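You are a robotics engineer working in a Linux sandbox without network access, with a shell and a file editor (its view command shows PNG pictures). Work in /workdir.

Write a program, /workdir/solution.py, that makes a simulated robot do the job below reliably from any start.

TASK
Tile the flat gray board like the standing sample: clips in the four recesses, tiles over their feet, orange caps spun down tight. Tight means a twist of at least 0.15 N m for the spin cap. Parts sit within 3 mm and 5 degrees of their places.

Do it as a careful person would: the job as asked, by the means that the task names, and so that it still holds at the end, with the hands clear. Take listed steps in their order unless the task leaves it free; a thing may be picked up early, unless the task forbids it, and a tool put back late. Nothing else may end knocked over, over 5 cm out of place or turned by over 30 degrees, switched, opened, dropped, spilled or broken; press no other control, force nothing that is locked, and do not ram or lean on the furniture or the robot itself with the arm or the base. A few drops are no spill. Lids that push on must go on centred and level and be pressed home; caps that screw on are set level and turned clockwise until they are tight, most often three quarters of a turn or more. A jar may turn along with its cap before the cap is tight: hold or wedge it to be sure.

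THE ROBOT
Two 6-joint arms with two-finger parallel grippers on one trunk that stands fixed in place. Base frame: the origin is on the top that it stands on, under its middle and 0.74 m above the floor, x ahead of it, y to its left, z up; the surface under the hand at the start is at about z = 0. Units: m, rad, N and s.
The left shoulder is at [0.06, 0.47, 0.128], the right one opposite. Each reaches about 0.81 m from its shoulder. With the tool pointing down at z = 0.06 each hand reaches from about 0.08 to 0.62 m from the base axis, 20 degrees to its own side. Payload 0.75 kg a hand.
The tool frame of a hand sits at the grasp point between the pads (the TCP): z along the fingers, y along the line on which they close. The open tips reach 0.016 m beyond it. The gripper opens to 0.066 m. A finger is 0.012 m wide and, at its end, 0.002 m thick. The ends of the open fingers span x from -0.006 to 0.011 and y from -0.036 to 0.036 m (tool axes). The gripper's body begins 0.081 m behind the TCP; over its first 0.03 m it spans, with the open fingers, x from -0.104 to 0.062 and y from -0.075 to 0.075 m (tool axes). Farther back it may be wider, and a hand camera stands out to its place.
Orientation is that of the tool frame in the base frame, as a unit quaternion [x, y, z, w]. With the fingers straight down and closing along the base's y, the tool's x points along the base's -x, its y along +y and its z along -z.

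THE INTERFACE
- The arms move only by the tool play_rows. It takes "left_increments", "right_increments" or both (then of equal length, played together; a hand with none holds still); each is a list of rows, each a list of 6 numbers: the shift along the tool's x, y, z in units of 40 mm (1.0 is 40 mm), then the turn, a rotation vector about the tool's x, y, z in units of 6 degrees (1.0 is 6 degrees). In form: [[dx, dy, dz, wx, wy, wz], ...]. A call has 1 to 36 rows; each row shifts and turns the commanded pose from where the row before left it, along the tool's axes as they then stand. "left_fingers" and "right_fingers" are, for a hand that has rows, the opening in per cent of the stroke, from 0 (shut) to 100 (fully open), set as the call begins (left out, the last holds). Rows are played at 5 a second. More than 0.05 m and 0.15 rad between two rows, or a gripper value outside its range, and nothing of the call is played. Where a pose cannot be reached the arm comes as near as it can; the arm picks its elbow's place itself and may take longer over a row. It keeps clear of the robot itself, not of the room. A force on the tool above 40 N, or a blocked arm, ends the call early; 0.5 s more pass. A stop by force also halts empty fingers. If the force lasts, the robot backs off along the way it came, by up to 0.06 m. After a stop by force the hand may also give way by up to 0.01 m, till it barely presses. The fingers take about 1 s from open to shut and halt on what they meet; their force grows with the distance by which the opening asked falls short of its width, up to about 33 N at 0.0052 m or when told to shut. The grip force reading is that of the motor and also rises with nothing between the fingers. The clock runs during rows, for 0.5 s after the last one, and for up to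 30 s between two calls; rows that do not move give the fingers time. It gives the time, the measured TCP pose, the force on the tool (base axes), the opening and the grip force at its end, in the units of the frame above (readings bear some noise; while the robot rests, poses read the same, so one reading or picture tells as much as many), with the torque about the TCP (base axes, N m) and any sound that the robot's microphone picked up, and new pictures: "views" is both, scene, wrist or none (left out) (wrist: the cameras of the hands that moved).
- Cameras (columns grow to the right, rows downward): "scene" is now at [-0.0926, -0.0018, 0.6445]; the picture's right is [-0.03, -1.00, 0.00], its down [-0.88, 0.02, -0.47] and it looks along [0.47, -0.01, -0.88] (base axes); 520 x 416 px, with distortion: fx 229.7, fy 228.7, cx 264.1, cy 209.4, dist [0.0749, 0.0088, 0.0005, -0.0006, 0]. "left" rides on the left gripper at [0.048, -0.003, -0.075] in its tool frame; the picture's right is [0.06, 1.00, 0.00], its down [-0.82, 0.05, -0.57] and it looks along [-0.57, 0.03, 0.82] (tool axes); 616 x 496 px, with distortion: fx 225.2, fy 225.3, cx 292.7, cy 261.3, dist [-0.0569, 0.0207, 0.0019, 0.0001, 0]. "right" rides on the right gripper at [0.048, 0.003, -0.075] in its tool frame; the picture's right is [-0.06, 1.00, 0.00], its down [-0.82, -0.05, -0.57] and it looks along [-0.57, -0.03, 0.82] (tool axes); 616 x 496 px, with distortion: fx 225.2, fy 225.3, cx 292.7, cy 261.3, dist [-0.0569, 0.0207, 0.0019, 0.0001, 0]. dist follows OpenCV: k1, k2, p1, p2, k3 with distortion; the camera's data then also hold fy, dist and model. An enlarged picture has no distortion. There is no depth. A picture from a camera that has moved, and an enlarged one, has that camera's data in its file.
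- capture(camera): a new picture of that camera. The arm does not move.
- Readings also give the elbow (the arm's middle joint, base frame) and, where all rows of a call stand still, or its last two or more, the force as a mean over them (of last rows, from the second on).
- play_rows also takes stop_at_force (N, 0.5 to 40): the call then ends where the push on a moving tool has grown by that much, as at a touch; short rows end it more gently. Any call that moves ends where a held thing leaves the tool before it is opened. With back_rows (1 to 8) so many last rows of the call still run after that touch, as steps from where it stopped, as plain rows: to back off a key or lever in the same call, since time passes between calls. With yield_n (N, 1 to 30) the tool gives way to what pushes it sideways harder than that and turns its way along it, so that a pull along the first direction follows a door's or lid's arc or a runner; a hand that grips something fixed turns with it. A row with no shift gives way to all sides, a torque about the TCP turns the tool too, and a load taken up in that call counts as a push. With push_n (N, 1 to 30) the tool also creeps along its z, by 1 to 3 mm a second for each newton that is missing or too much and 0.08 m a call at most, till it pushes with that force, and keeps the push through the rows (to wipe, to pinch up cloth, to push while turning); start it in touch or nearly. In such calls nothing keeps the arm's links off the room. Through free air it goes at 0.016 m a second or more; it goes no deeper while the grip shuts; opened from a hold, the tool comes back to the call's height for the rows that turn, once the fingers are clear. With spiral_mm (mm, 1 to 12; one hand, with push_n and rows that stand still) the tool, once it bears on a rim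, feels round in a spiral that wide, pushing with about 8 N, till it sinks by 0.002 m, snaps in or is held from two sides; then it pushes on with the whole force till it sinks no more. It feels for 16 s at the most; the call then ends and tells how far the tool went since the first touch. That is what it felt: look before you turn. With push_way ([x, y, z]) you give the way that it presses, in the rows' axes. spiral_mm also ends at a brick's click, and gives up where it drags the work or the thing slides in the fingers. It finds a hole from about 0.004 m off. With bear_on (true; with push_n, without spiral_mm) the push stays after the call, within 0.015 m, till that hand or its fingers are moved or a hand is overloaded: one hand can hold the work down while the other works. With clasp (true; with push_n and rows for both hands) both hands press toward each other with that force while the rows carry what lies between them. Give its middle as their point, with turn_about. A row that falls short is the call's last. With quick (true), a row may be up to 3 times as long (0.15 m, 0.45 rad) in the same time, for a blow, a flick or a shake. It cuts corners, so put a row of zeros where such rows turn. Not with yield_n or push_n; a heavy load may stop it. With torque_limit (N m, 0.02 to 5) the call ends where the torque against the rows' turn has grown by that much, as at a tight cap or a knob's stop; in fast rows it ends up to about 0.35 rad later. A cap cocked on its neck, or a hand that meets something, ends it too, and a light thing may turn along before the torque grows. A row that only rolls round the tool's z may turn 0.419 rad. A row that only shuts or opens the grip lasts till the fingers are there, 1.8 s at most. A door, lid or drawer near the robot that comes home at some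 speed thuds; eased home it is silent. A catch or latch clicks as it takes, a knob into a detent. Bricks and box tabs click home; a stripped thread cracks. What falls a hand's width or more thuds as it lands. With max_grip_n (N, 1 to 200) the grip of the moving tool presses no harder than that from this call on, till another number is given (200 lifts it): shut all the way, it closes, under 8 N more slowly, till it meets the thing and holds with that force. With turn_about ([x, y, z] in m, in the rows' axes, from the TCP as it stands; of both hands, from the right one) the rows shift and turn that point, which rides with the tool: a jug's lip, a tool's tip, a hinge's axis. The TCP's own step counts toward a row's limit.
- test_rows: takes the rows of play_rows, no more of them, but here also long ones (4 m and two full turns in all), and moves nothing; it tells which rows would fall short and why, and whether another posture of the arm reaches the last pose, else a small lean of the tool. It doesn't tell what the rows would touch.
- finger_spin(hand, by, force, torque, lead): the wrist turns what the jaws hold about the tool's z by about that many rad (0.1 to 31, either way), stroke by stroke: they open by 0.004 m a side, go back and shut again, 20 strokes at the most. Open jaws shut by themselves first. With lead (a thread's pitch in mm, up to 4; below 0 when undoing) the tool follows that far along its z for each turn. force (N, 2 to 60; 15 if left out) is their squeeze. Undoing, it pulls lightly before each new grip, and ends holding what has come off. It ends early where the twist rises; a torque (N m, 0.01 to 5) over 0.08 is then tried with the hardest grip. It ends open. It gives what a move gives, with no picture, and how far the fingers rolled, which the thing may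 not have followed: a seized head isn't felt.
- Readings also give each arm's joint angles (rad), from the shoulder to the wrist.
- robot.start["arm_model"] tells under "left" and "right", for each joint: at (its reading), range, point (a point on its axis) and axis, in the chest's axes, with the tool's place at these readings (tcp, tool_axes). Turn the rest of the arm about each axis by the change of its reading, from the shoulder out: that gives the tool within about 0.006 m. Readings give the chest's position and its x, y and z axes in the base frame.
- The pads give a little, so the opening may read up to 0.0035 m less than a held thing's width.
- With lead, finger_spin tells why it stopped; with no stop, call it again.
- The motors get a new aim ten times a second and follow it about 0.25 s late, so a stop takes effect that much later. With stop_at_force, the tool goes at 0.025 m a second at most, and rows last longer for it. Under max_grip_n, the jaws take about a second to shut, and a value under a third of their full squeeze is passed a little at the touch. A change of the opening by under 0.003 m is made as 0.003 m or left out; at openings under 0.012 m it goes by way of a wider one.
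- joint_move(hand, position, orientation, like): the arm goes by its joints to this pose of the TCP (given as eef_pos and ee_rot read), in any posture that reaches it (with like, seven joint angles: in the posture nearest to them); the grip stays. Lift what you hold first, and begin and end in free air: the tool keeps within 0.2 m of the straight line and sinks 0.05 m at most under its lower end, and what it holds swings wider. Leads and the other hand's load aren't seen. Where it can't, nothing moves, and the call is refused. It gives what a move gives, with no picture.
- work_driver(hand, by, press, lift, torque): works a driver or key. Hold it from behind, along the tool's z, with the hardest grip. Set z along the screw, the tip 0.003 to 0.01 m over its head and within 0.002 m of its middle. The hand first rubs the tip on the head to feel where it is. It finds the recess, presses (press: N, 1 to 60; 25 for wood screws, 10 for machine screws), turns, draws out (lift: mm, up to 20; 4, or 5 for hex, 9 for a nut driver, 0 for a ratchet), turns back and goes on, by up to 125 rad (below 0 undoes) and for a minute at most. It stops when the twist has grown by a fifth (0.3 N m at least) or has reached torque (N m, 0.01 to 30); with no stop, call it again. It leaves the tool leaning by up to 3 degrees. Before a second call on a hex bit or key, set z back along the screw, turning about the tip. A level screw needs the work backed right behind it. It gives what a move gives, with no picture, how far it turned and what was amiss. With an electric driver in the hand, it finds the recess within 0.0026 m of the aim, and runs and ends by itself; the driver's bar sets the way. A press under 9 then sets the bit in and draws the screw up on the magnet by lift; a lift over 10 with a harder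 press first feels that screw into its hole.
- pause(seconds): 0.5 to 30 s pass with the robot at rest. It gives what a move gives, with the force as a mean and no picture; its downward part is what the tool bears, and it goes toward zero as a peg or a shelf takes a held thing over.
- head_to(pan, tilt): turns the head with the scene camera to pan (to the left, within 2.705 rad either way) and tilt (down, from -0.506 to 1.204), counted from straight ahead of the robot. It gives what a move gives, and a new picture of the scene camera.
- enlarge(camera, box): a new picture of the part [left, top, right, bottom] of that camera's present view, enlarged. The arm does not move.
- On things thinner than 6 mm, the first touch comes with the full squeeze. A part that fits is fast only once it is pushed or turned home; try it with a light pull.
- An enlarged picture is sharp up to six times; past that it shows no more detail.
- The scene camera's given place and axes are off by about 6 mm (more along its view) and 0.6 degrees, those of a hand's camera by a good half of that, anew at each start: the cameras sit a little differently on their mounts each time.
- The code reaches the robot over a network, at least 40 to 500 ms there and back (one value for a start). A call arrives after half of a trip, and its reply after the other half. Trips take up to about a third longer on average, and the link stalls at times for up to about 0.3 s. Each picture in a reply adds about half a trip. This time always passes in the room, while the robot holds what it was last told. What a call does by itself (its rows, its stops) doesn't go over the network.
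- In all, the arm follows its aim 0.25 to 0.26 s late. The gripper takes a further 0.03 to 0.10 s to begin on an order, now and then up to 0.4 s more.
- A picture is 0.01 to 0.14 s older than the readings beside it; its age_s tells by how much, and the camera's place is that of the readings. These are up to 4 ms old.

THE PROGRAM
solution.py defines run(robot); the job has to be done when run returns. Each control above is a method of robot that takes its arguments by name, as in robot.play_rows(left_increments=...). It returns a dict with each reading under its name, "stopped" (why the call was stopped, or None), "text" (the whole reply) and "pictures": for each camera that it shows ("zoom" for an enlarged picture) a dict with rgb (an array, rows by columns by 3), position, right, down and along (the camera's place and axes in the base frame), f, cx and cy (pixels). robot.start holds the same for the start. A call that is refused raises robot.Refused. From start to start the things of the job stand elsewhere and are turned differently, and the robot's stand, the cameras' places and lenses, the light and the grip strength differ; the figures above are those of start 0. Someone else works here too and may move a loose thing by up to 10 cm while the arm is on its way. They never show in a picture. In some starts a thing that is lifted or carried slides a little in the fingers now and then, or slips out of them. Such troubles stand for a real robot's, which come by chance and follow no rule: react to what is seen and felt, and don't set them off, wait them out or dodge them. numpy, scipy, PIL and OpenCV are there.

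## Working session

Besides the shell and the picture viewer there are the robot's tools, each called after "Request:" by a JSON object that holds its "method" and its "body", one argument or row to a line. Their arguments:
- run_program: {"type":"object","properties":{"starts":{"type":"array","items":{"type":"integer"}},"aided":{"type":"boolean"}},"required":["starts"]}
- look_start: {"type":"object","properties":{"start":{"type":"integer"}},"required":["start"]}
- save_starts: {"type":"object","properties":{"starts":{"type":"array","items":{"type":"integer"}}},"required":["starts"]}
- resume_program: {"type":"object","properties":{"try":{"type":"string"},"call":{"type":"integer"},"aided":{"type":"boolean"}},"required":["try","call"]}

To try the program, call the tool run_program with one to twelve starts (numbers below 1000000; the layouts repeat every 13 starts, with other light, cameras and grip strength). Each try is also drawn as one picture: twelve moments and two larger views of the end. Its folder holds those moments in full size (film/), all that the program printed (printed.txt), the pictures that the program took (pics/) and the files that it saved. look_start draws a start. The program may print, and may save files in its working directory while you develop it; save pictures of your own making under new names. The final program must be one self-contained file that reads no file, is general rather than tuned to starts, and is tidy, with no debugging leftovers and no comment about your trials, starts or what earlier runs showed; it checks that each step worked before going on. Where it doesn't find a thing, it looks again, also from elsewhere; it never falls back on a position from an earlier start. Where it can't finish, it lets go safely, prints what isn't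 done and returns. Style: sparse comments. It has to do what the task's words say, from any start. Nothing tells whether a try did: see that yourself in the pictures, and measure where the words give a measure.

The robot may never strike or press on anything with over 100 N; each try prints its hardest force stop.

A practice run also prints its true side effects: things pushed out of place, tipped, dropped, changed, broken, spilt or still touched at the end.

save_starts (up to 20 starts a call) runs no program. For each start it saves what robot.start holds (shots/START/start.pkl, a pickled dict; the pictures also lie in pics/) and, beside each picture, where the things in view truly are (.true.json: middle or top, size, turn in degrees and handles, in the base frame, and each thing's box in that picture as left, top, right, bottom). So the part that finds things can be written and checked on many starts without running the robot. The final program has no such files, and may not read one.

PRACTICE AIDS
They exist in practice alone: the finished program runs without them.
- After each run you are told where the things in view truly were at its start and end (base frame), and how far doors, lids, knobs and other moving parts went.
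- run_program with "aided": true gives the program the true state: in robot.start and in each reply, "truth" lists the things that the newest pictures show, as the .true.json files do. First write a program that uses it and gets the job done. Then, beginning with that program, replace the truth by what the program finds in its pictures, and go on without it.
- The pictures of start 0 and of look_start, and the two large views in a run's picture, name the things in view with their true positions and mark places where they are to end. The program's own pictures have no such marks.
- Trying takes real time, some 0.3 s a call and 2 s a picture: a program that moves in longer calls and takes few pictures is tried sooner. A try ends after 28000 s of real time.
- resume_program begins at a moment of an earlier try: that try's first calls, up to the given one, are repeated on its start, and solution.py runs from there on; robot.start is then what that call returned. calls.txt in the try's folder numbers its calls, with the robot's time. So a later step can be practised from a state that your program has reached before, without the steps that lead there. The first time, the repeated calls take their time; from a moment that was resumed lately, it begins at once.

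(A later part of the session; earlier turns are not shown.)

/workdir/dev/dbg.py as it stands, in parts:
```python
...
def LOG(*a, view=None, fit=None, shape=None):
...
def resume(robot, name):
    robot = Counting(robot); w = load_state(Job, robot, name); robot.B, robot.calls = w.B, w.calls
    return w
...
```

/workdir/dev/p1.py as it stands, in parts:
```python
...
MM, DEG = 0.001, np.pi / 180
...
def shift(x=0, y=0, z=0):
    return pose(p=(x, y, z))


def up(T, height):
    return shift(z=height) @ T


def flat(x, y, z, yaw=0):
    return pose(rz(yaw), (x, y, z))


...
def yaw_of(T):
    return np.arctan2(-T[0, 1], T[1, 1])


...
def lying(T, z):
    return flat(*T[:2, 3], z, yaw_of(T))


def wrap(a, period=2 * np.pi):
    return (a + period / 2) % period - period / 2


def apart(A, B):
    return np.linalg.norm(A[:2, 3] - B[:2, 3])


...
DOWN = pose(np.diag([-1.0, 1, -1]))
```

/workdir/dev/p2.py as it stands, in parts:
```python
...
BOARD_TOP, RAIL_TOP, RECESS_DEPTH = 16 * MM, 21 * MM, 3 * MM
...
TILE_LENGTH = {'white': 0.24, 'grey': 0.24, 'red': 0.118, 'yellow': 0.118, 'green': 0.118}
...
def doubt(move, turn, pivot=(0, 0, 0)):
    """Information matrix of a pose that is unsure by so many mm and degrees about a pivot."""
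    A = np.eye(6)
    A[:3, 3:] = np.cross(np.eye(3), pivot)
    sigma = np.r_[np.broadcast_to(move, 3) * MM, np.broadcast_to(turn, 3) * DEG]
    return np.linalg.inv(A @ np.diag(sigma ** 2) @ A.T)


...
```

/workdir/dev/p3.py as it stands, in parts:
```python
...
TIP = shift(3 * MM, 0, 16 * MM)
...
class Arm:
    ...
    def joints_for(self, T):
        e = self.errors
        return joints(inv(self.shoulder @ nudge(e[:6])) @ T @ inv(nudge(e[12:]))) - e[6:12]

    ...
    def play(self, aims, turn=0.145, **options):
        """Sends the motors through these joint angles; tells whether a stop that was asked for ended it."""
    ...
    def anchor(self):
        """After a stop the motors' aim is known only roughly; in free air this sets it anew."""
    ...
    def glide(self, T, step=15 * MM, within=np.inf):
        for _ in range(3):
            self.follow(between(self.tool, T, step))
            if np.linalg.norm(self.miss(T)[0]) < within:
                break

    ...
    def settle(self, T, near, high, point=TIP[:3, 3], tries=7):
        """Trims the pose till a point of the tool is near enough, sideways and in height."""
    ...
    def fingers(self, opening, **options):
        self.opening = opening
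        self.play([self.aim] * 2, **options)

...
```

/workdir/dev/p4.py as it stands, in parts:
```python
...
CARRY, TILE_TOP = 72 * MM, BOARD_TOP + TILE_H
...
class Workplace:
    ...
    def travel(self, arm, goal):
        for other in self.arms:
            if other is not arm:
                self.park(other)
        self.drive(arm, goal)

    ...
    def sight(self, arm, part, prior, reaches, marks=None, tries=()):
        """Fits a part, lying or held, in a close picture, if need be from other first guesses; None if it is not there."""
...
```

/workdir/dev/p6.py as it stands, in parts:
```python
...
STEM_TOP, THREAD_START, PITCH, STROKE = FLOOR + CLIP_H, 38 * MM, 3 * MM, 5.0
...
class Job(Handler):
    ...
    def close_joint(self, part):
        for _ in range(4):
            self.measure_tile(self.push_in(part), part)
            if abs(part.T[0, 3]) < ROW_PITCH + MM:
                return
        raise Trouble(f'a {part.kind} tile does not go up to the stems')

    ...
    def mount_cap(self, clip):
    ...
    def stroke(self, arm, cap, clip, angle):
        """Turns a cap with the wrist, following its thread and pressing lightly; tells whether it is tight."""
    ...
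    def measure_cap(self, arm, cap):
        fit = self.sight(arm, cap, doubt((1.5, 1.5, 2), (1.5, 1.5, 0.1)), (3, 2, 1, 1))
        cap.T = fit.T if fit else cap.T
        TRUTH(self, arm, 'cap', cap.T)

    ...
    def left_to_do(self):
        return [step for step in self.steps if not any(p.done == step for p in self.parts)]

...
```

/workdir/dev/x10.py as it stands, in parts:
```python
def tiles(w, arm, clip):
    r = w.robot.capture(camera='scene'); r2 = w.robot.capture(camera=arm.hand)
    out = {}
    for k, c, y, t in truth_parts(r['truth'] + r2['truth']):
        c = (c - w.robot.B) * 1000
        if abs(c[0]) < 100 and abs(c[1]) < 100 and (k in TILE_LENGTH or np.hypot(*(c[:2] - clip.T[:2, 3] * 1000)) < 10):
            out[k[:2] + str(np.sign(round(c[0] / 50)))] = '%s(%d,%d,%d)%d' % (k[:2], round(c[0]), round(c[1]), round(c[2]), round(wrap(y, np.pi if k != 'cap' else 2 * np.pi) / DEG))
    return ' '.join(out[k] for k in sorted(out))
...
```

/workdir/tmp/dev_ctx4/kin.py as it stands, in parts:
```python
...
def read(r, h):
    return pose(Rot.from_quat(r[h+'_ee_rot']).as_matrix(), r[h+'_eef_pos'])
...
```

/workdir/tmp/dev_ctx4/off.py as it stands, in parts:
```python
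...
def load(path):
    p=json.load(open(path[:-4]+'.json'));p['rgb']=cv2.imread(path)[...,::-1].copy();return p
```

```bash
cd /workdir; for s in 1 5 8; do echo $s $(grep -E "CHECK|STEP" runs/024_start$s/log.txt | grep -B1 -E "cap_clip" | grep CHECK | head -1 | cut -d' ' -f2); done
python3 - <<'EOF'
s=open('dev/x10.py').read()
head=s[:s.index('def run')]
open('dev/x12.py','w').write(head+'''import glob
def turn(w, arm, cap, clip, angle, press, follow, limit):
    def over(height):
        T = shift(*clip.T[:2, 3], height) @ DOWN @ shift(z=-TIP[2, 3])
        return T @ flat(0, 0, 0, -angle / 2 - arm.joints_for(T)[5])
    axis, roll = np.array([0, 0, TIP[2, 3]]), np.eye(6)[5]
    arm.opening = 40 * MM
    w.travel(arm, over(CARRY))
    w.measure_cap(arm, cap)
    arm.settle(over(cap.T[2, 3] + 14 * MM), 0.7 * MM, 3 * MM, axis)
    arm.fingers(0)
    down = (arm.joints_for(up(arm.tool, -MM)) - arm.q) / MM
    aims = [arm.aim + roll * a + down * (min(abs(a) * 5, 2) / 2 * press * MM + follow * a / (2 * np.pi) * PITCH) for a in np.linspace(0, angle, 36)[1:]]
    q0 = arm.q[5]
    stopped = arm.play(aims, torque_limit=limit) if angle > 0 else arm.play(aims)
    felt = [arm.reply[arm.hand + '_torque'][2]]
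    while stopped and len(felt) < 12 and min(felt[-2:]) < 0.38:
        arm.play([arm.aim + roll * np.clip((0.45 - felt[-1]) / 5, 0, 0.05)] * 2)
        felt.append(arm.reply[arm.hand + '_torque'][2])
    out = 'turned %.2f %s Fz %.1f' % (arm.q[5] - q0, felt if angle > 0 else '', arm.force[2])
    arm.fingers(40 * MM); arm.anchor()
    arm.glide(up(arm.tool, 45 * MM))
    return out
def gauge(w, arm, clip, tiles_):
    T = shift(*clip.T[:2, 3], 0.09) @ DOWN
    T = flat(-0.03 * np.sign(clip.T[1, 3]) * 0, 0, 0) @ T
    w.travel(arm, T @ flat(0, 0, 0, -arm.joints_for(T)[5]))
    out = []
    for t in tiles_:
        fit = w.sight(arm, t, doubt((2, 2, 0.01), (0.01, 0.01, 2)), (4, 2.5, 1.5, 1, 1))
        if fit: t.T = lying(fit.T, BOARD_TOP)
        out.append([t.T[0, 3] * 1000, t.T[1, 3] * 1000, wrap(yaw_of(t.T), np.pi) / DEG])
    return np.array(out)
def run(robot):
    s, c = STATE
    w = resume(robot, '/workdir/runs/024_start%d/state%d.pkl' % (s, c))
    for step in w.left_to_do()[:2]:
        x, y = step.x, step.y
        clip = min((p for p in w.parts if p.kind == 'clip'), key=lambda p: apart(p.T, shift(x, y)))
        tile = max((p for p in w.parts if p.done and p.kind in TILE_LENGTH), key=lambda p: p.T[0, 3] * x)
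        half = max((p for p in w.parts if p.done and p.kind in TILE_LENGTH), key=lambda p: p.T[1, 3] * y)
        cap = w.mount_cap(clip)
        arm = min(w.arms, key=lambda a: apart(a.shoulder, cap.T))
        for _ in range(5):
            w.stroke(arm, cap, clip, 4.8)
        arm.glide(up(arm.tool, 45 * MM))
        before = gauge(w, arm, clip, (tile, half))
        for k, (press, follow) in enumerate([(0, 0), (2, 1), (0, 1), (-1, 1)] * 2):
            text = turn(w, arm, cap, clip, 3.2, press, follow, 0.25)
            now = gauge(w, arm, clip, (tile, half))
            LOG('VAR', press, follow, text, 'drift', (now - before).ravel(), tiles(w, arm, clip)); before = now
            if k == 7: break
            turn(w, arm, cap, clip, -2.4, -1, 1, 0)
            now = gauge(w, arm, clip, (tile, half))
            LOG('   undo drift', (now - before).ravel()); before = now
            if abs(tile.T[0, 3]) > 0.0635:
                with contextlib.suppress(Trouble): w.close_joint(tile)
                before = gauge(w, arm, clip, (tile, half))
        cap.done = step
STATE = None
''')
EOF
cat >> dev/x12.py <<'EOF'
def which(robot):
    best = []
    for f in glob.glob('/workdir/runs/024_start[158]/state*.pkl'):
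        s, c = int(f.split('start')[1].split('/')[0]), int(f.split('state')[1][:-4])
        if (s, c) in CANDS:
            d = pickle.load(open(f, 'rb'))
            best.append((abs(max(a['reply']['t'] for a in d['A']) - robot.start['t']), s, c))
    return min(best)[1:]
_run = run
def run(robot):
    global STATE
    STATE = which(robot); print(STATE)
    _run(robot)
EOF
```

```text
1 294
5 298
8 346
```

```bash
cd /workdir && ls && ls dev tmp && cat build.sh && wc -l dev/p*.py solution.py
```

```text
build.sh
dev
lg.sh
mont.py
pics
plot.py
runs
shots
solution.py
start0
tmp
dev:
chaos.py
dbg.py
e2.py
e3.py
e4.py
exp_common.py
kin.py
off.py
p1.py
p2.py
p3.py
p4.py
p5.py
p6.py
vis0.py
x1.py
x10.py
x11.py
x12.py
x2.py
x3.py
x4.py
x5.py
x6.py
x7.py
x8.py
x9.py

tmp:
Tscene1.pkl
a.txt
b.txt
c1.py
dev_ctx3
dev_ctx4
e1.py
e2.py
e3.py
e4.py
ed.py
fl.sh
g1.py
g10.py
g2.py
g3.py
g4.py
g5.py
g6.py
g7.py
g8.py
g9.py
k1.py
k2.py
k3.py
m.png
m0.png
m1.png
m2.png
m3.png
mv.py
names.py
o1.txt
o2.txt
poses_1.pkl
s1.py
t1.py
t10.py
t11.py
t12.py
t13.py
t14.py
t2.py
t3.py
t4.py
t5.py
t6.py
t7.py
t8.py
t9.py
views6.pkl
#!/bin/sh
cd /workdir && cat dev/p1.py dev/p2.py dev/p3.py dev/p4.py dev/p5.py dev/p6.py "$@" > solution.py && python3 -c "import ast;ast.parse(open('/workdir/solution.py').read())"
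   105 dev/p1.py
   461 dev/p2.py
   300 dev/p3.py
   252 dev/p4.py
   155 dev/p5.py
   489 dev/p6.py
  1910 solution.py
  3672 total
```

```bash
cd /workdir && cat dev/p1*.py dev/p2*.py
```

```text
"""Tiles the board like the sample: clips, then tiles, then caps.

Places are kept in the board's frame: origin on the bench under the board's middle,
x away from the robot, y to its left. Units are m and rad.
"""
import collections
import contextlib
import copy
import itertools

import cv2
import numpy as np
from scipy.optimize import least_squares
from scipy.spatial.transform import Rotation

MM, DEG = 0.001, np.pi / 180
SIDE = {'left': 1, 'right': -1}


class Trouble(Exception):
    """A step did not work out."""


# ---------------------------------------------------------------- geometry

def rot(v):
    return cv2.Rodrigues(np.array(v, float))[0]


def rz(a):
    return rot([0, 0, a])


def ry(a):
    return rot([0, a, 0])


def rotvec(R):
    return Rotation.from_matrix(R).as_rotvec()


def pose(R=np.eye(3), p=(0, 0, 0)):
    T = np.eye(4)
    T[:3, :3], T[:3, 3] = R, p
    return T


def shift(x=0, y=0, z=0):
    return pose(p=(x, y, z))


def up(T, height):
    return shift(z=height) @ T


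def flat(x, y, z, yaw=0):
    return pose(rz(yaw), (x, y, z))


def nudge(v):
    return pose(rot(v[3:6]), v[:3])


def unnudge(T):
    return np.r_[T[:3, 3], rotvec(T[:3, :3])]


def inv(T):
    return pose(T[:3, :3].T, -T[:3, :3].T @ T[:3, 3])


def apply(T, P):
    return np.asarray(P) @ T[:3, :3].T + T[:3, 3]


def yaw_of(T):
    return np.arctan2(-T[0, 1], T[1, 1])


def tilt_of(T):
    return np.arccos(np.clip(T[2, 2], -1, 1))


def lying(T, z):
    return flat(*T[:2, 3], z, yaw_of(T))


def wrap(a, period=2 * np.pi):
    return (a + period / 2) % period - period / 2


def apart(A, B):
    return np.linalg.norm(A[:2, 3] - B[:2, 3])


def box(x0, x1, y0, y1, z0, z1):
    return np.array(list(itertools.product((x0, x1), (y0, y1), (z0, z1))), float)


def ring(radius, z, n=24):
    a = np.arange(n) * 2 * np.pi / n
    return np.column_stack([radius * np.cos(a), radius * np.sin(a), np.full(n, z)])


DOWN = pose(np.diag([-1.0, 1, -1]))


# ---------------------------------------------------------------- the parts

BOARD_TOP, RAIL_TOP, RECESS_DEPTH = 16 * MM, 21 * MM, 3 * MM
JOINT_X, CLIP_Y, ROW_PITCH, HALF_Y = 31 * MM, 70 * MM, 62 * MM, 61 * MM
TILE_W, TILE_H, CLIP_H, CAP_H = 58 * MM, 10 * MM, 43 * MM, 26 * MM
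TILE_LENGTH = {'white': 0.24, 'grey': 0.24, 'red': 0.118, 'yellow': 0.118, 'green': 0.118}
STOCK = {'clip': 4, 'cap': 4, 'white': 2, 'grey': 1, 'red': 1, 'yellow': 1, 'green': 1}
RECESSES = [(x * JOINT_X, y * CLIP_Y) for x in (1, -1) for y in (1, -1)]
BOARD_COLOUR = np.array([1.0, 0.9, 0.77])
TINTS = {'clip': (220, 28, 0.32), 'cap': (20, 11, 0.66), 'red': (-3, 13, 0.5), 'yellow': (50, 15, 0.55),
         'green': (135, 35, 0.3)}  # hue, its range either way, least saturation


def solids(kind):
    """Corner points of a part's convex pieces. A tile's length and a stem's width run along y."""
    if kind == 'clip':
        return [box(-18, 18, -12, 12, 0, 3) * MM, box(-1, 1, -5, 5, 3, 42.7) * MM]
    if kind == 'cap':
        return [np.vstack([ring(18, 0), ring(18, 1.5), ring(13, 8)]) * MM,
                np.vstack([ring(13.5, 8), ring(13.5, 26)]) * MM]
    half = TILE_LENGTH[kind] / 2
    return [box(-TILE_W / 2, TILE_W / 2, -half, half, 0, TILE_H)]


def corners(kind, T=np.eye(4)):
    return apply(T, np.vstack(solids(kind)))


def coloured(kind):
    """The pieces that show a part's colour: of a tile, its top alone."""
    return [s[s[:, 2] > 0] if kind in TILE_LENGTH else s for s in solids(kind)]


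def attitudes(kind):
    """Ways in which a fallen part may lie, about the middle of its outline."""
    if kind in TILE_LENGTH:
        ways = [(a, b, 0) for a in (0, 12, -12, 25, -25) for b in (0, 20, -20)]
    else:
        tips = [(0, 0), (100, 0), (0, 113) if kind == 'clip' else (180, 0)]
        ways = [(a, b, yaw) for a, b in tips for yaw in range(0, 360, 20)]
    return [pose(rz(yaw * DEG) @ rot([a * DEG, b * DEG, 0])) @ shift(z=-10 * MM) for a, b, yaw in ways]


def finger_solids(width):
    """What the fingers hide from their own camera, in the tool's frame."""
    def cut(side, z, back, front, inner, outer):
        return box(back, front, side * (500 * width + inner), side * (500 * width + outer), z, z)
    return [np.vstack([cut(s, 14.8, -1.2, 8.7, -0.3, 1.9), cut(s, -43, -23, 17, 4, 42)]) * MM for s in (1, -1)]


# ---------------------------------------------------------------- pictures

def ramp(v, low, high):
    return np.clip((v - low) / (high - low), 0, 1)


class View:
    """A picture, and the pose T of the camera that took it."""

    def __init__(self, picture, gains=1.0):
        self.rgb = cv2.GaussianBlur((picture['rgb'] * np.float32(gains)).astype(np.float32), (0, 0), 0.7)
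        self.size = np.array(self.rgb.shape[1::-1])
        self.f = np.array([picture['f'], picture.get('fy') or picture['f']], float)
        self.centre = np.array([picture['cx'], picture['cy']]) - 0.5
        self.dist = np.zeros(5) if picture.get('dist') is None else np.array(picture['dist'], float)
        u, _, vt = np.linalg.svd(np.column_stack([picture[k] for k in ('right', 'down', 'along')]))
        self.T = pose(u @ vt, picture['position'])
        self.pale = self.rgb.min(2)
        self.chroma = self.rgb.max(2) - self.pale
        self.hidden = np.zeros(self.rgb.shape[:2], np.uint8)
        self.scores = {}

    def project(self, P):
        C = apply(inv(self.T), P)
        x, y = (np.clip(C[..., i] / np.maximum(C[..., 2], 1e-3), -4, 4) for i in (0, 1))
        k1, k2, p1, p2, k3 = self.dist
        r = x * x + y * y
        g = 1 + r * (k1 + r * (k2 + r * k3))
        return np.stack([x * g + 2 * p1 * x * y + p2 * (r + 2 * x * x),
                         y * g + 2 * p2 * x * y + p1 * (r + 2 * y * y)], -1) * self.f + self.centre

    def draw(self, hulls, margin=0):
        mask = np.zeros_like(self.hidden)
        for P in hulls:
            if apply(inv(self.T), P)[:, 2].min() > 0.005:
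                i, j = np.triu_indices(len(P), 1) if len(P) <= 16 else ([], [])
                uv = np.clip(self.project(np.vstack([P, (P[i] + P[j]) / 2])), -2e3, 2e3)
                cv2.fillConvexPoly(mask, cv2.convexHull(np.round(uv * 8).astype(np.int32)), 1, shift=3)
        return cv2.dilate(mask, np.ones((2 * margin + 1,) * 2, np.uint8))

    def without(self, hulls, margin=3):
        """A copy in which whatever these solids cover counts as hidden."""
        other = copy.copy(self)
        other.hidden = self.hidden | self.draw(hulls, margin)
        return other

    def moved(self, T):
        other = copy.copy(self)
        other.T = T
        return other

    def shows(self, uv, border=4):
        col, row = np.moveaxis(np.clip(uv + 0.5, 0, self.size - 1).astype(int), -1, 0)
        return (uv > border).all(-1) & (uv < self.size - 1 - border).all(-1) & (self.hidden[row, col] == 0)

    def colour_at(self, P):
        uv = self.project(P)
        col, row = uv[self.shows(uv)].round().astype(int).T
        return self.rgb[row, col]

    def score(self, kind):
        """How much each pixel looks like this kind of part, from 0 to 1."""
        if kind not in self.scores:
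            hue, sat, val = cv2.split(cv2.cvtColor(self.rgb / 255, cv2.COLOR_RGB2HSV))

            def tint(middle, half, least):
                near = ramp(-abs(wrap(hue - middle, 360)), -half - 2, -half + 2)
                return near * ramp(sat, least - 0.06, least + 0.06) * ramp(val, 0.1, 0.2)
            if kind in ('white', 'grey'):
                bench = np.median(self.pale[val > 0.25]) if (val > 0.25).any() else 0
                level = (self.pale - bench) / max(self.pale.max() - bench, 1)
                self.scores[kind] = (ramp(level, 0.3, 0.6) * ramp(-sat, -0.3, -0.2) if kind == 'white' else
                                     ramp(self.rgb[..., 2] / (self.rgb[..., 0] + 1), 0.88, 0.98)
                                     * ramp(-sat, -0.4, -0.3) * ramp(val, 0.18, 0.26) * ramp(-level, -0.6, -0.4))
            else:
                self.scores[kind] = tint(*TINTS[kind])
        return self.scores[kind]

    def shade(self, kind):
        """An image that brightens from a tile of this kind outward."""
        return {'white': -self.pale, 'grey': self.rgb}.get(kind, -self.chroma)

    def lookup(self, image, P):
        """The image's values at a grid of points, and where they are in sight."""
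        uv = self.project(P).astype(np.float32)
        return cv2.remap(image.astype(np.float32), uv, None, cv2.INTER_LINEAR), self.shows(uv, 2)


# ---------------------------------------------------------------- fitting shapes to edges

def segment(a, b, outward, count, margin=0.1):
    """Marks along an edge: rows of point, direction and outward side."""
    a, b = np.array(a, float), np.array(b, float)
    along = (b - a) / np.linalg.norm(b - a)
    P = a + np.linspace(margin, 1 - margin, count)[:, None] * (b - a)
    return np.hstack([P, np.tile(np.r_[along, outward], (count, 1))])


def rectangle(x, y, z, half_x, half_y, count_x, count_y):
    return [segment((x + s * half_x, y - half_y, z), (x + s * half_x, y + half_y, z), (s, 0, 0), count_y, 0.05)
            for s in (1, -1)] + [
            segment((x - half_x, y + s * half_y, z), (x + half_x, y + s * half_y, z), (0, s, 0), count_x, 0.1)
            for s in (1, -1)]


def circle(radius, z, count):
    out = ring(1, 0, count)
    return np.hstack([ring(radius, z, count), np.cross([0, 0, 1], out), out])


def silhouette(view, T, solid, spacing):
    hull = solid[cv2.convexHull(view.project(apply(T, solid)).astype(np.float32), returnPoints=False)[:, 0]]
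    eye, marks = apply(inv(T), view.T[:3, 3]), []
    for a, b in zip(hull, np.roll(hull, -1, 0)):
        out = np.cross(b - a, a - eye)
        out *= np.sign(out @ (a - solid.mean(0))) / (np.linalg.norm(out) + 1e-12)
        marks.append(segment(a, b, out, max(2, int(np.linalg.norm(b - a) / spacing)), 0.15))
    return np.vstack(marks)


RIMS = np.vstack([m for x, y in RECESSES for m in rectangle(x, y, BOARD_TOP, 19 * MM, 13 * MM, 14, 10)])
STRIPES = np.vstack([
    segment((9 * k + 1.25 * s, a, 16), (9 * k + 1.25 * s, b, 16), (1000 * s, 0, 0), (b - a) // 12)
    for k in range(-12, 13) for s in (1, -1)
    for a, b in ([(-120, -85), (-53, 53), (85, 120)] if 0 < abs(k) < 6 else [(-120, 120)])]) * np.repeat([MM, 1, MM], 3)


def rim_marks(view, T):
    return [(view, RIMS, view.rgb[..., 0])]


def board_marks(view, T):
    P = apply(T, STRIPES[:, :3])
    wide = np.linalg.norm(view.project(P + T[:3, 0] * 2.5 * MM) - view.project(P), axis=1) > 1.8
    return rim_marks(view, T) + [(view, STRIPES[wide], view.rgb[..., 0])]


def finger_marks(width):
    marks = []
    for s in (1, -1):
        def at(x, out, z):
            return np.array([x, s * (500 * width - 0.28 + out), z]) * MM
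        marks += [segment(at(-1.2, 0, 14.8), at(8.7, 0, 14.8), (0, -s, 0), 8),
                  segment(at(-1.2, 0, 14.8), at(-10.3, 2.58, -10.2), (0, -s, 0), 14, 0.06),
                  segment(at(8.7, 2.16, 14.8), at(10.5, 12.58, -1.2), (1, 0, 0), 12)]
    return lambda view, T: [(view, np.vstack(marks), view.rgb.mean(2))]


def clip_marks(view, T, seated=False):
    foot, stem = solids('clip')
    image = view.rgb[..., 0] - view.rgb[..., 2]
    rim = np.vstack(rectangle(0, 0, 3 * MM, 18 * MM, 12 * MM, 14, 10)) if seated else silhouette(view, T, foot, 2 * MM)
    return [(view.without([apply(T, stem)]), rim, image),
            (view.without([apply(T, foot)]), silhouette(view, T, stem, 2 * MM), image)]


def seated_marks(view, T):
    return clip_marks(view, T, True)


def standing_marks(tiles):
    """What is to be seen of a seated clip among these tiles."""
    def marks(view, T):
        (around, rim, image), (above, stem, _) = seated_marks(view, T)
        return [(around.without(tiles), rim, image), (above, stem[stem[:, 2] > 18 * MM], image)]
    return marks


def stem_marks(view, T):
    return [(view, np.vstack(rectangle(0, 0, CLIP_H - 0.2 * MM, MM, 5 * MM, 8, 14)), view.rgb[..., 0] - view.rgb[..., 2])]


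def cap_marks(view, T):
    eye = apply(inv(T), view.T[:3, 3])
    flange = circle(18 * MM, 0, 48)
    flange[:, 2] = 1.5 * MM * (flange[:, 6:9] @ eye < 18 * MM)
    body = apply(T, np.vstack([ring(14, 8), ring(14, 26)]) * MM)
    return [(view, circle(6 * MM, CAP_H, 32), view.rgb[..., 0]), (view.without([body]), flange, view.rgb)]


def marks_of(kind, upright=True):
    if kind in TILE_LENGTH:
        half = TILE_LENGTH[kind] / 2
        rim = np.vstack(rectangle(0, 0, TILE_H, TILE_W / 2 - 0.5 * MM, half - 0.7 * MM, 20, int(half / 1.5 / MM)))
        return lambda view, T: [(view, rim, view.shade(kind))]
    if kind == 'cap' and not upright:
        return lambda view, T: [(view.without([apply(T, b)]), silhouette(view, T, a, 3 * MM), -255 * view.score(kind))
                                for a, b in itertools.permutations(solids(kind))]
    return {'clip': clip_marks, 'cap': cap_marks}[kind]


def end_marks(kind):
    ends = np.vstack(rectangle(0, 0, TILE_H, TILE_W / 2, TILE_LENGTH[kind] / 2 - 0.5 * MM, 24, 1)[2:])
    return lambda view, T: [(view, ends, view.shade(kind))]


def find_edges(view, image, T, marks, reach):
    """Looks across each mark for an edge; a one-channel image must brighten outward."""
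    P = apply(T, marks[:, :3])
    uv = view.project(P)
    keep = view.shows(uv)
    marks, P, uv = marks[keep], P[keep], uv[keep]
    if not len(P):
        return None
    along = view.project(P + marks[:, 3:6] @ T[:3, :3].T * 1e-4) - uv
    along /= np.linalg.norm(along, axis=1, keepdims=True) + 1e-12
    normal = along[:, ::-1] * [-1, 1]
    outward = view.project(P + marks[:, 6:9] @ T[:3, :3].T * 1e-4) - uv
    normal *= np.sign((normal * outward).sum(1, keepdims=True))
    span = np.clip(reach * view.f[0] / np.maximum(apply(inv(view.T), P)[:, 2], 0.02), 2, 40)[:, None]
    steps = np.arange(-np.ceil(span.max()) - 2, np.ceil(span.max()) + 2.1, 0.5)
    line = uv[:, None] + normal[:, None] * steps[:, None]
    profile = sum(cv2.remap(np.ascontiguousarray(image), (line + along[:, None] * k).astype(np.float32), None,
                            cv2.INTER_LINEAR, borderMode=cv2.BORDER_REPLICATE) for k in (-1, 0, 1)) / 3
    slope, steps = profile[:, 2:] - profile[:, :-2], steps[1:-1]
    if slope.ndim == 3:
        slope = np.sqrt((slope ** 2).mean(2))
    slope = slope * view.shows(line[:, 1:-1], 1)
    best = (slope * (abs(steps) <= span) * np.exp(-0.5 * (steps / span) ** 2)).argmax(1)
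    peak = slope[np.arange(len(P)), best]
    weight = np.maximum(slope - 0.5 * peak[:, None], 0) * (abs(steps - steps[best][:, None]) <= 2)
    offset = (weight * steps).sum(1) / (weight.sum(1) + 1e-9)
    return view, marks, uv + normal * offset[:, None], normal, peak, span[:, 0]


def doubt(move, turn, pivot=(0, 0, 0)):
    """Information matrix of a pose that is unsure by so many mm and degrees about a pivot."""
    A = np.eye(6)
    A[:3, 3:] = np.cross(np.eye(3), pivot)
    sigma = np.r_[np.broadcast_to(move, 3) * MM, np.broadcast_to(turn, 3) * DEG]
    return np.linalg.inv(A @ np.diag(sigma ** 2) @ A.T)


class Fit:
    """Moves a shape from `start` till its marks lie on edges; reaches are in mm."""

    def __init__(self, views, marks, start, prior, reaches, least=2.5):
        self.T, self.info, self.share, self.count = start, np.zeros((6, 6)), 0.0, 0
        for reach in reaches:
            found = [find_edges(v, image, self.T, m, reach * MM)
                     for view in views for v, m, image in marks(view, self.T)]
            found = [f for f in found if f]
            if not found:
                self.share, self.count = 0.0, 0
                return
            peak, span = (np.concatenate([f[k] for f in found]) for k in (4, 5))
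            for _ in range(4):
                miss, J = (np.concatenate(a) for a in zip(*(self.residuals(*f[:4]) for f in found)))
                weight = (peak > least) / (1 + (miss / np.maximum(0.6, span / 4)) ** 2)
                self.info = J.T @ (J * weight[:, None])
                pull = J.T @ (weight * miss) + prior @ unnudge(inv(start) @ self.T)
                self.T = self.T @ nudge(-np.linalg.solve(self.info + prior, pull))
            self.marks = np.vstack([f[1] for f in found])
            self.good = (peak > least) & (abs(miss) < np.maximum(1.0, span / 2.5))
            self.share, self.count = self.good.mean(), int(self.good.sum())

    def residuals(self, view, marks, target, normal):
        P, C = marks[:, :3], inv(view.T) @ self.T
        Q = apply(C, P)
        g = normal * view.f / Q[:, 2:]
        g = np.column_stack([g, -(g * Q[:, :2]).sum(1) / Q[:, 2]]) @ C[:3, :3]
        return ((view.project(apply(self.T, P)) - target) * normal).sum(1), np.hstack([g, np.cross(P, g)])


# ---------------------------------------------------------------- searching the bench

class Plan:
    """A grid over the bench on which pictures are compared with outlines."""

    def __init__(self, x0, x1, y0, y1, cell=2 * MM):
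        self.cell = cell
        self.X, self.Y = np.meshgrid(np.arange(x0, x1, cell), np.arange(y0, y1, cell), indexing='ij')

    def spread(self, views, image_of, z):
        P = np.stack([self.X, self.Y, np.full_like(self.X, z)], -1)
        layers = [view.lookup(image_of(view), P) for view in views]
        count = sum(seen.astype(np.float32) for _, seen in layers)
        return sum(value * seen for value, seen in layers) / np.maximum(count, 1), np.minimum(count, 1)

    def stencil(self, inside, radius, yaw):
        k = np.arange(-int(radius / self.cell), int(radius / self.cell) + 1) * self.cell
        x, y = np.meshgrid(k, k, indexing='ij')
        mask = inside(x * np.cos(yaw) + y * np.sin(yaw), y * np.cos(yaw) - x * np.sin(yaw)).astype(np.float32)
        return mask / mask.sum()

    def match(self, value, seen, inner, outer, radius, yaws):
        """For each cell the best contrast between two regions round it, and the turn that gives it."""
        best, turn = np.full(value.shape, -np.inf), np.zeros(value.shape)
        for yaw in yaws:
            means = []
            for region in (inner, outer):
                k = self.stencil(region, radius, yaw)
                total, share = (cv2.filter2D(a.astype(np.float32), -1, k, borderType=cv2.BORDER_CONSTANT)
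                                for a in (value * seen, seen))
                means.append(total / np.maximum(share, 0.7))
            contrast = means[0] - means[1]
            turn[contrast > best] = yaw
            best = np.maximum(best, contrast)
        return best, turn

    def peaks(self, score, turn, least, spacing, most):
        score, out = score.copy(), []
        while len(out) < most and score.max() > least:
            i = np.unravel_index(score.argmax(), score.shape)
            out.append(flat(self.X[i], self.Y[i], 0, turn[i]))
            score[np.hypot(self.X - self.X[i], self.Y - self.Y[i]) < spacing] = -np.inf
        return out


def find_board(view, plan, turns, tilts=(0,)):
    """The board's pose by its four dark recesses; the camera may be tilted by any of these degrees."""
    def recess(grow):
        return lambda x, y: (abs(abs(x) - JOINT_X) < 19 * MM + grow) & (abs(abs(y) - CLIP_Y) < 13 * MM + grow)
    starts = []
    for a, b in itertools.product(tilts, repeat=2):
        tilt = shift(*view.T[:3, 3]) @ pose(rot([a * DEG, b * DEG, 0])) @ shift(*-view.T[:3, 3])
        value, seen = plan.spread([view.moved(tilt @ view.T)], lambda v: v.pale, BOARD_TOP)
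        around = cv2.morphologyEx(value, cv2.MORPH_CLOSE, np.ones((int(0.044 / plan.cell) | 1,) * 2, np.uint8))
        dark = ramp(1 - (value + 5) / (around + 5), 0.25, 0.55)
        score, turn = plan.match(dark, seen, recess(0), lambda x, y: recess(9 * MM)(x, y) & ~recess(3 * MM)(x, y),
                                 0.11, np.arange(-turns, turns + 1, 4) * DEG)
        starts += [(score.max() - 0.1 * k, inv(tilt) @ T) for k, T in enumerate(plan.peaks(score, turn, 0.1, 0.02, 3))]
    fits = [Fit([view], rim_marks, T, doubt(15, (3, 3, 8) if len(tilts) > 1 else (1, 1, 10)), (9, 7, 5, 3, 2))
            for _, T in sorted(starts, key=lambda s: -s[0])[:8]]
    return max(fits, key=lambda f: f.count * f.share, default=None)


def overlap(view, kind, T):
    """The share of a part's visible outline that has its colour, and the share that is in sight."""
    whole = view.draw([apply(T, s) for s in coloured(kind)]) > 0
    part = whole & (view.hidden == 0)
    in_frame = np.mean([((uv > 0) & (uv < view.size)).all(1).mean() for uv in
                        (view.project(apply(T, s)) for s in solids(kind))])
    return (view.score(kind)[part].mean(), in_frame * part.sum() / whole.sum()) if part.any() else (0.0, 0.0)


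def resting(move, turn):
    return doubt((move, move, 0.01), (0.01, 0.01, turn))


def disc(low, high):
    return lambda x, y: (np.hypot(x, y) >= low * MM) & (np.hypot(x, y) < high * MM)


def traces(views, kind, plan, z):
    """For each cell at height z, how much of a part's colour stands out there, and at what turn."""
    def tile(grow):
        return lambda x, y: (abs(x) < TILE_W / 2 + grow) & (abs(y) < TILE_LENGTH[kind] / 2 + grow)
    spread = plan.spread(views, lambda v: v.score(kind), z)
    if kind not in TILE_LENGTH:
        return plan.match(*spread, disc(0, 17), disc(34, 40), 0.04, [0])
    return plan.match(*spread, tile(-MM), lambda x, y: tile(9 * MM)(x, y) & ~tile(2 * MM)(x, y),
                      TILE_LENGTH[kind] / 2 + 0.016, np.arange(0, 180, 4) * DEG)


def find_parts(views, kind, plan):
    """Poses of the parts of one kind that stand upright on the bench."""
    if kind in TILE_LENGTH:
        starts = [[T] for T in plan.peaks(*traces(views, kind, plan, TILE_H), 0.4, 0.055, 4)]
    else:
        layers = ((2, 0, 12), (35, 0, 3)) if kind == 'clip' else ((2, 0, 17), (26, 7, 13))
        score = sum(share * plan.match(*plan.spread(views, lambda v: v.score(kind), height * MM),
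                                       disc(low, high), disc(25, 30), 0.03, [0])[0]
                    for share, (height, low, high) in zip((0.7, 0.3), layers))
        yaws = np.arange(0, 180, 30) * DEG if kind == 'clip' else [0]
        starts = [[T @ flat(0, 0, 0, a) for a in yaws] for T in plan.peaks(score, score * 0, 0.25, 0.024, 10)]
    out = []
    for group in starts:
        near = [v for v in views if v.shows(v.project(corners(kind, group[0]))).any()]
        fits = [Fit(near, marks_of(kind), T, resting(10, 30), (6, 4, 2.5, 1.5, 1.5), 4) for T in group]
        best = max(fits, key=lambda f: f.share)
        colour, sight = max((overlap(v, kind, best.T) for v in near), key=lambda o: o[1], default=(0, 0))
        out.append((best.share * colour, best, colour, sight))
    parts = []
    for _, fit, colour, sight in sorted(out, key=lambda o: -o[0]):
        if fit.share > 0.5 and colour > 0.55 and sight > 0.35 and not any(same_spot(kind, fit.T, T) for T in parts):
            parts.append(fit.T)
    return parts


def find_fallen(views, kind, plan):
    """The pose of a part that may lie any way up and at any height, from views from several sides; or None."""
    scores = [view.score(kind) * (view.hidden == 0) for view in views]
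    totals = [score.sum() for score in scores]

    def agreement(T):
        shared = either = 0.0
        for view, score, total in zip(views, scores, totals):
            mask = view.draw([apply(T, s) for s in coloured(kind)]) > view.hidden
            inside = score[mask].sum()
            shared, either = shared + inside, either + mask.sum() + total - inside
        return shared / max(either, 1)
    spots = [up(T, z) for z in np.arange(10, 60, 8) * MM for T in plan.peaks(*traces(views, kind, plan, z), 0.08, 0.02, 1)]
    starts = [max((T @ way for T in spots), key=agreement) for way in attitudes(kind)] if spots else []
    starts = sorted(starts, key=agreement)[::-1]
    few = [T for k, T in enumerate(starts) if sum(S[:3, 2] @ T[:3, 2] > 0.99 for S in starts[:k]) < 3][:12]
    reaches = (15, 12, 8) * (kind in TILE_LENGTH) + (8, 6, 4, 3, 2, 2)
    fits = [Fit(views, marks_of(kind, False), T, doubt(10, 15), reaches, 4) for T in few]
    best = max(fits, key=lambda f: agreement(f.T) * f.share, default=None)
    colour = best and max(overlap(view, kind, best.T)[0] for view in views)
    if best: [LOG('fallen', kind, best.T[:3, 3] * 1000, 'tilt %.0f share %.2f n %d colour %.2f agree %.2f' % (tilt_of(best.T) / DEG, best.share, best.count, colour, agreement(best.T)), view=v, shape=(kind, best.T)) for v in views]
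    if not best or best.share < 0.5 or best.count < 40 or colour < 0.6:
        return None
    return lying(best.T, best.T[2, 3]) if tilt_of(best.T) < (1.5 if kind in TILE_LENGTH else 4) * DEG else best.T


def same_spot(kind, A, B):
    x, y = abs((inv(A) @ B)[:2, 3])
    return x < 0.04 and y < TILE_LENGTH[kind] * 0.8 if kind in TILE_LENGTH else np.hypot(x, y) < 0.026
```

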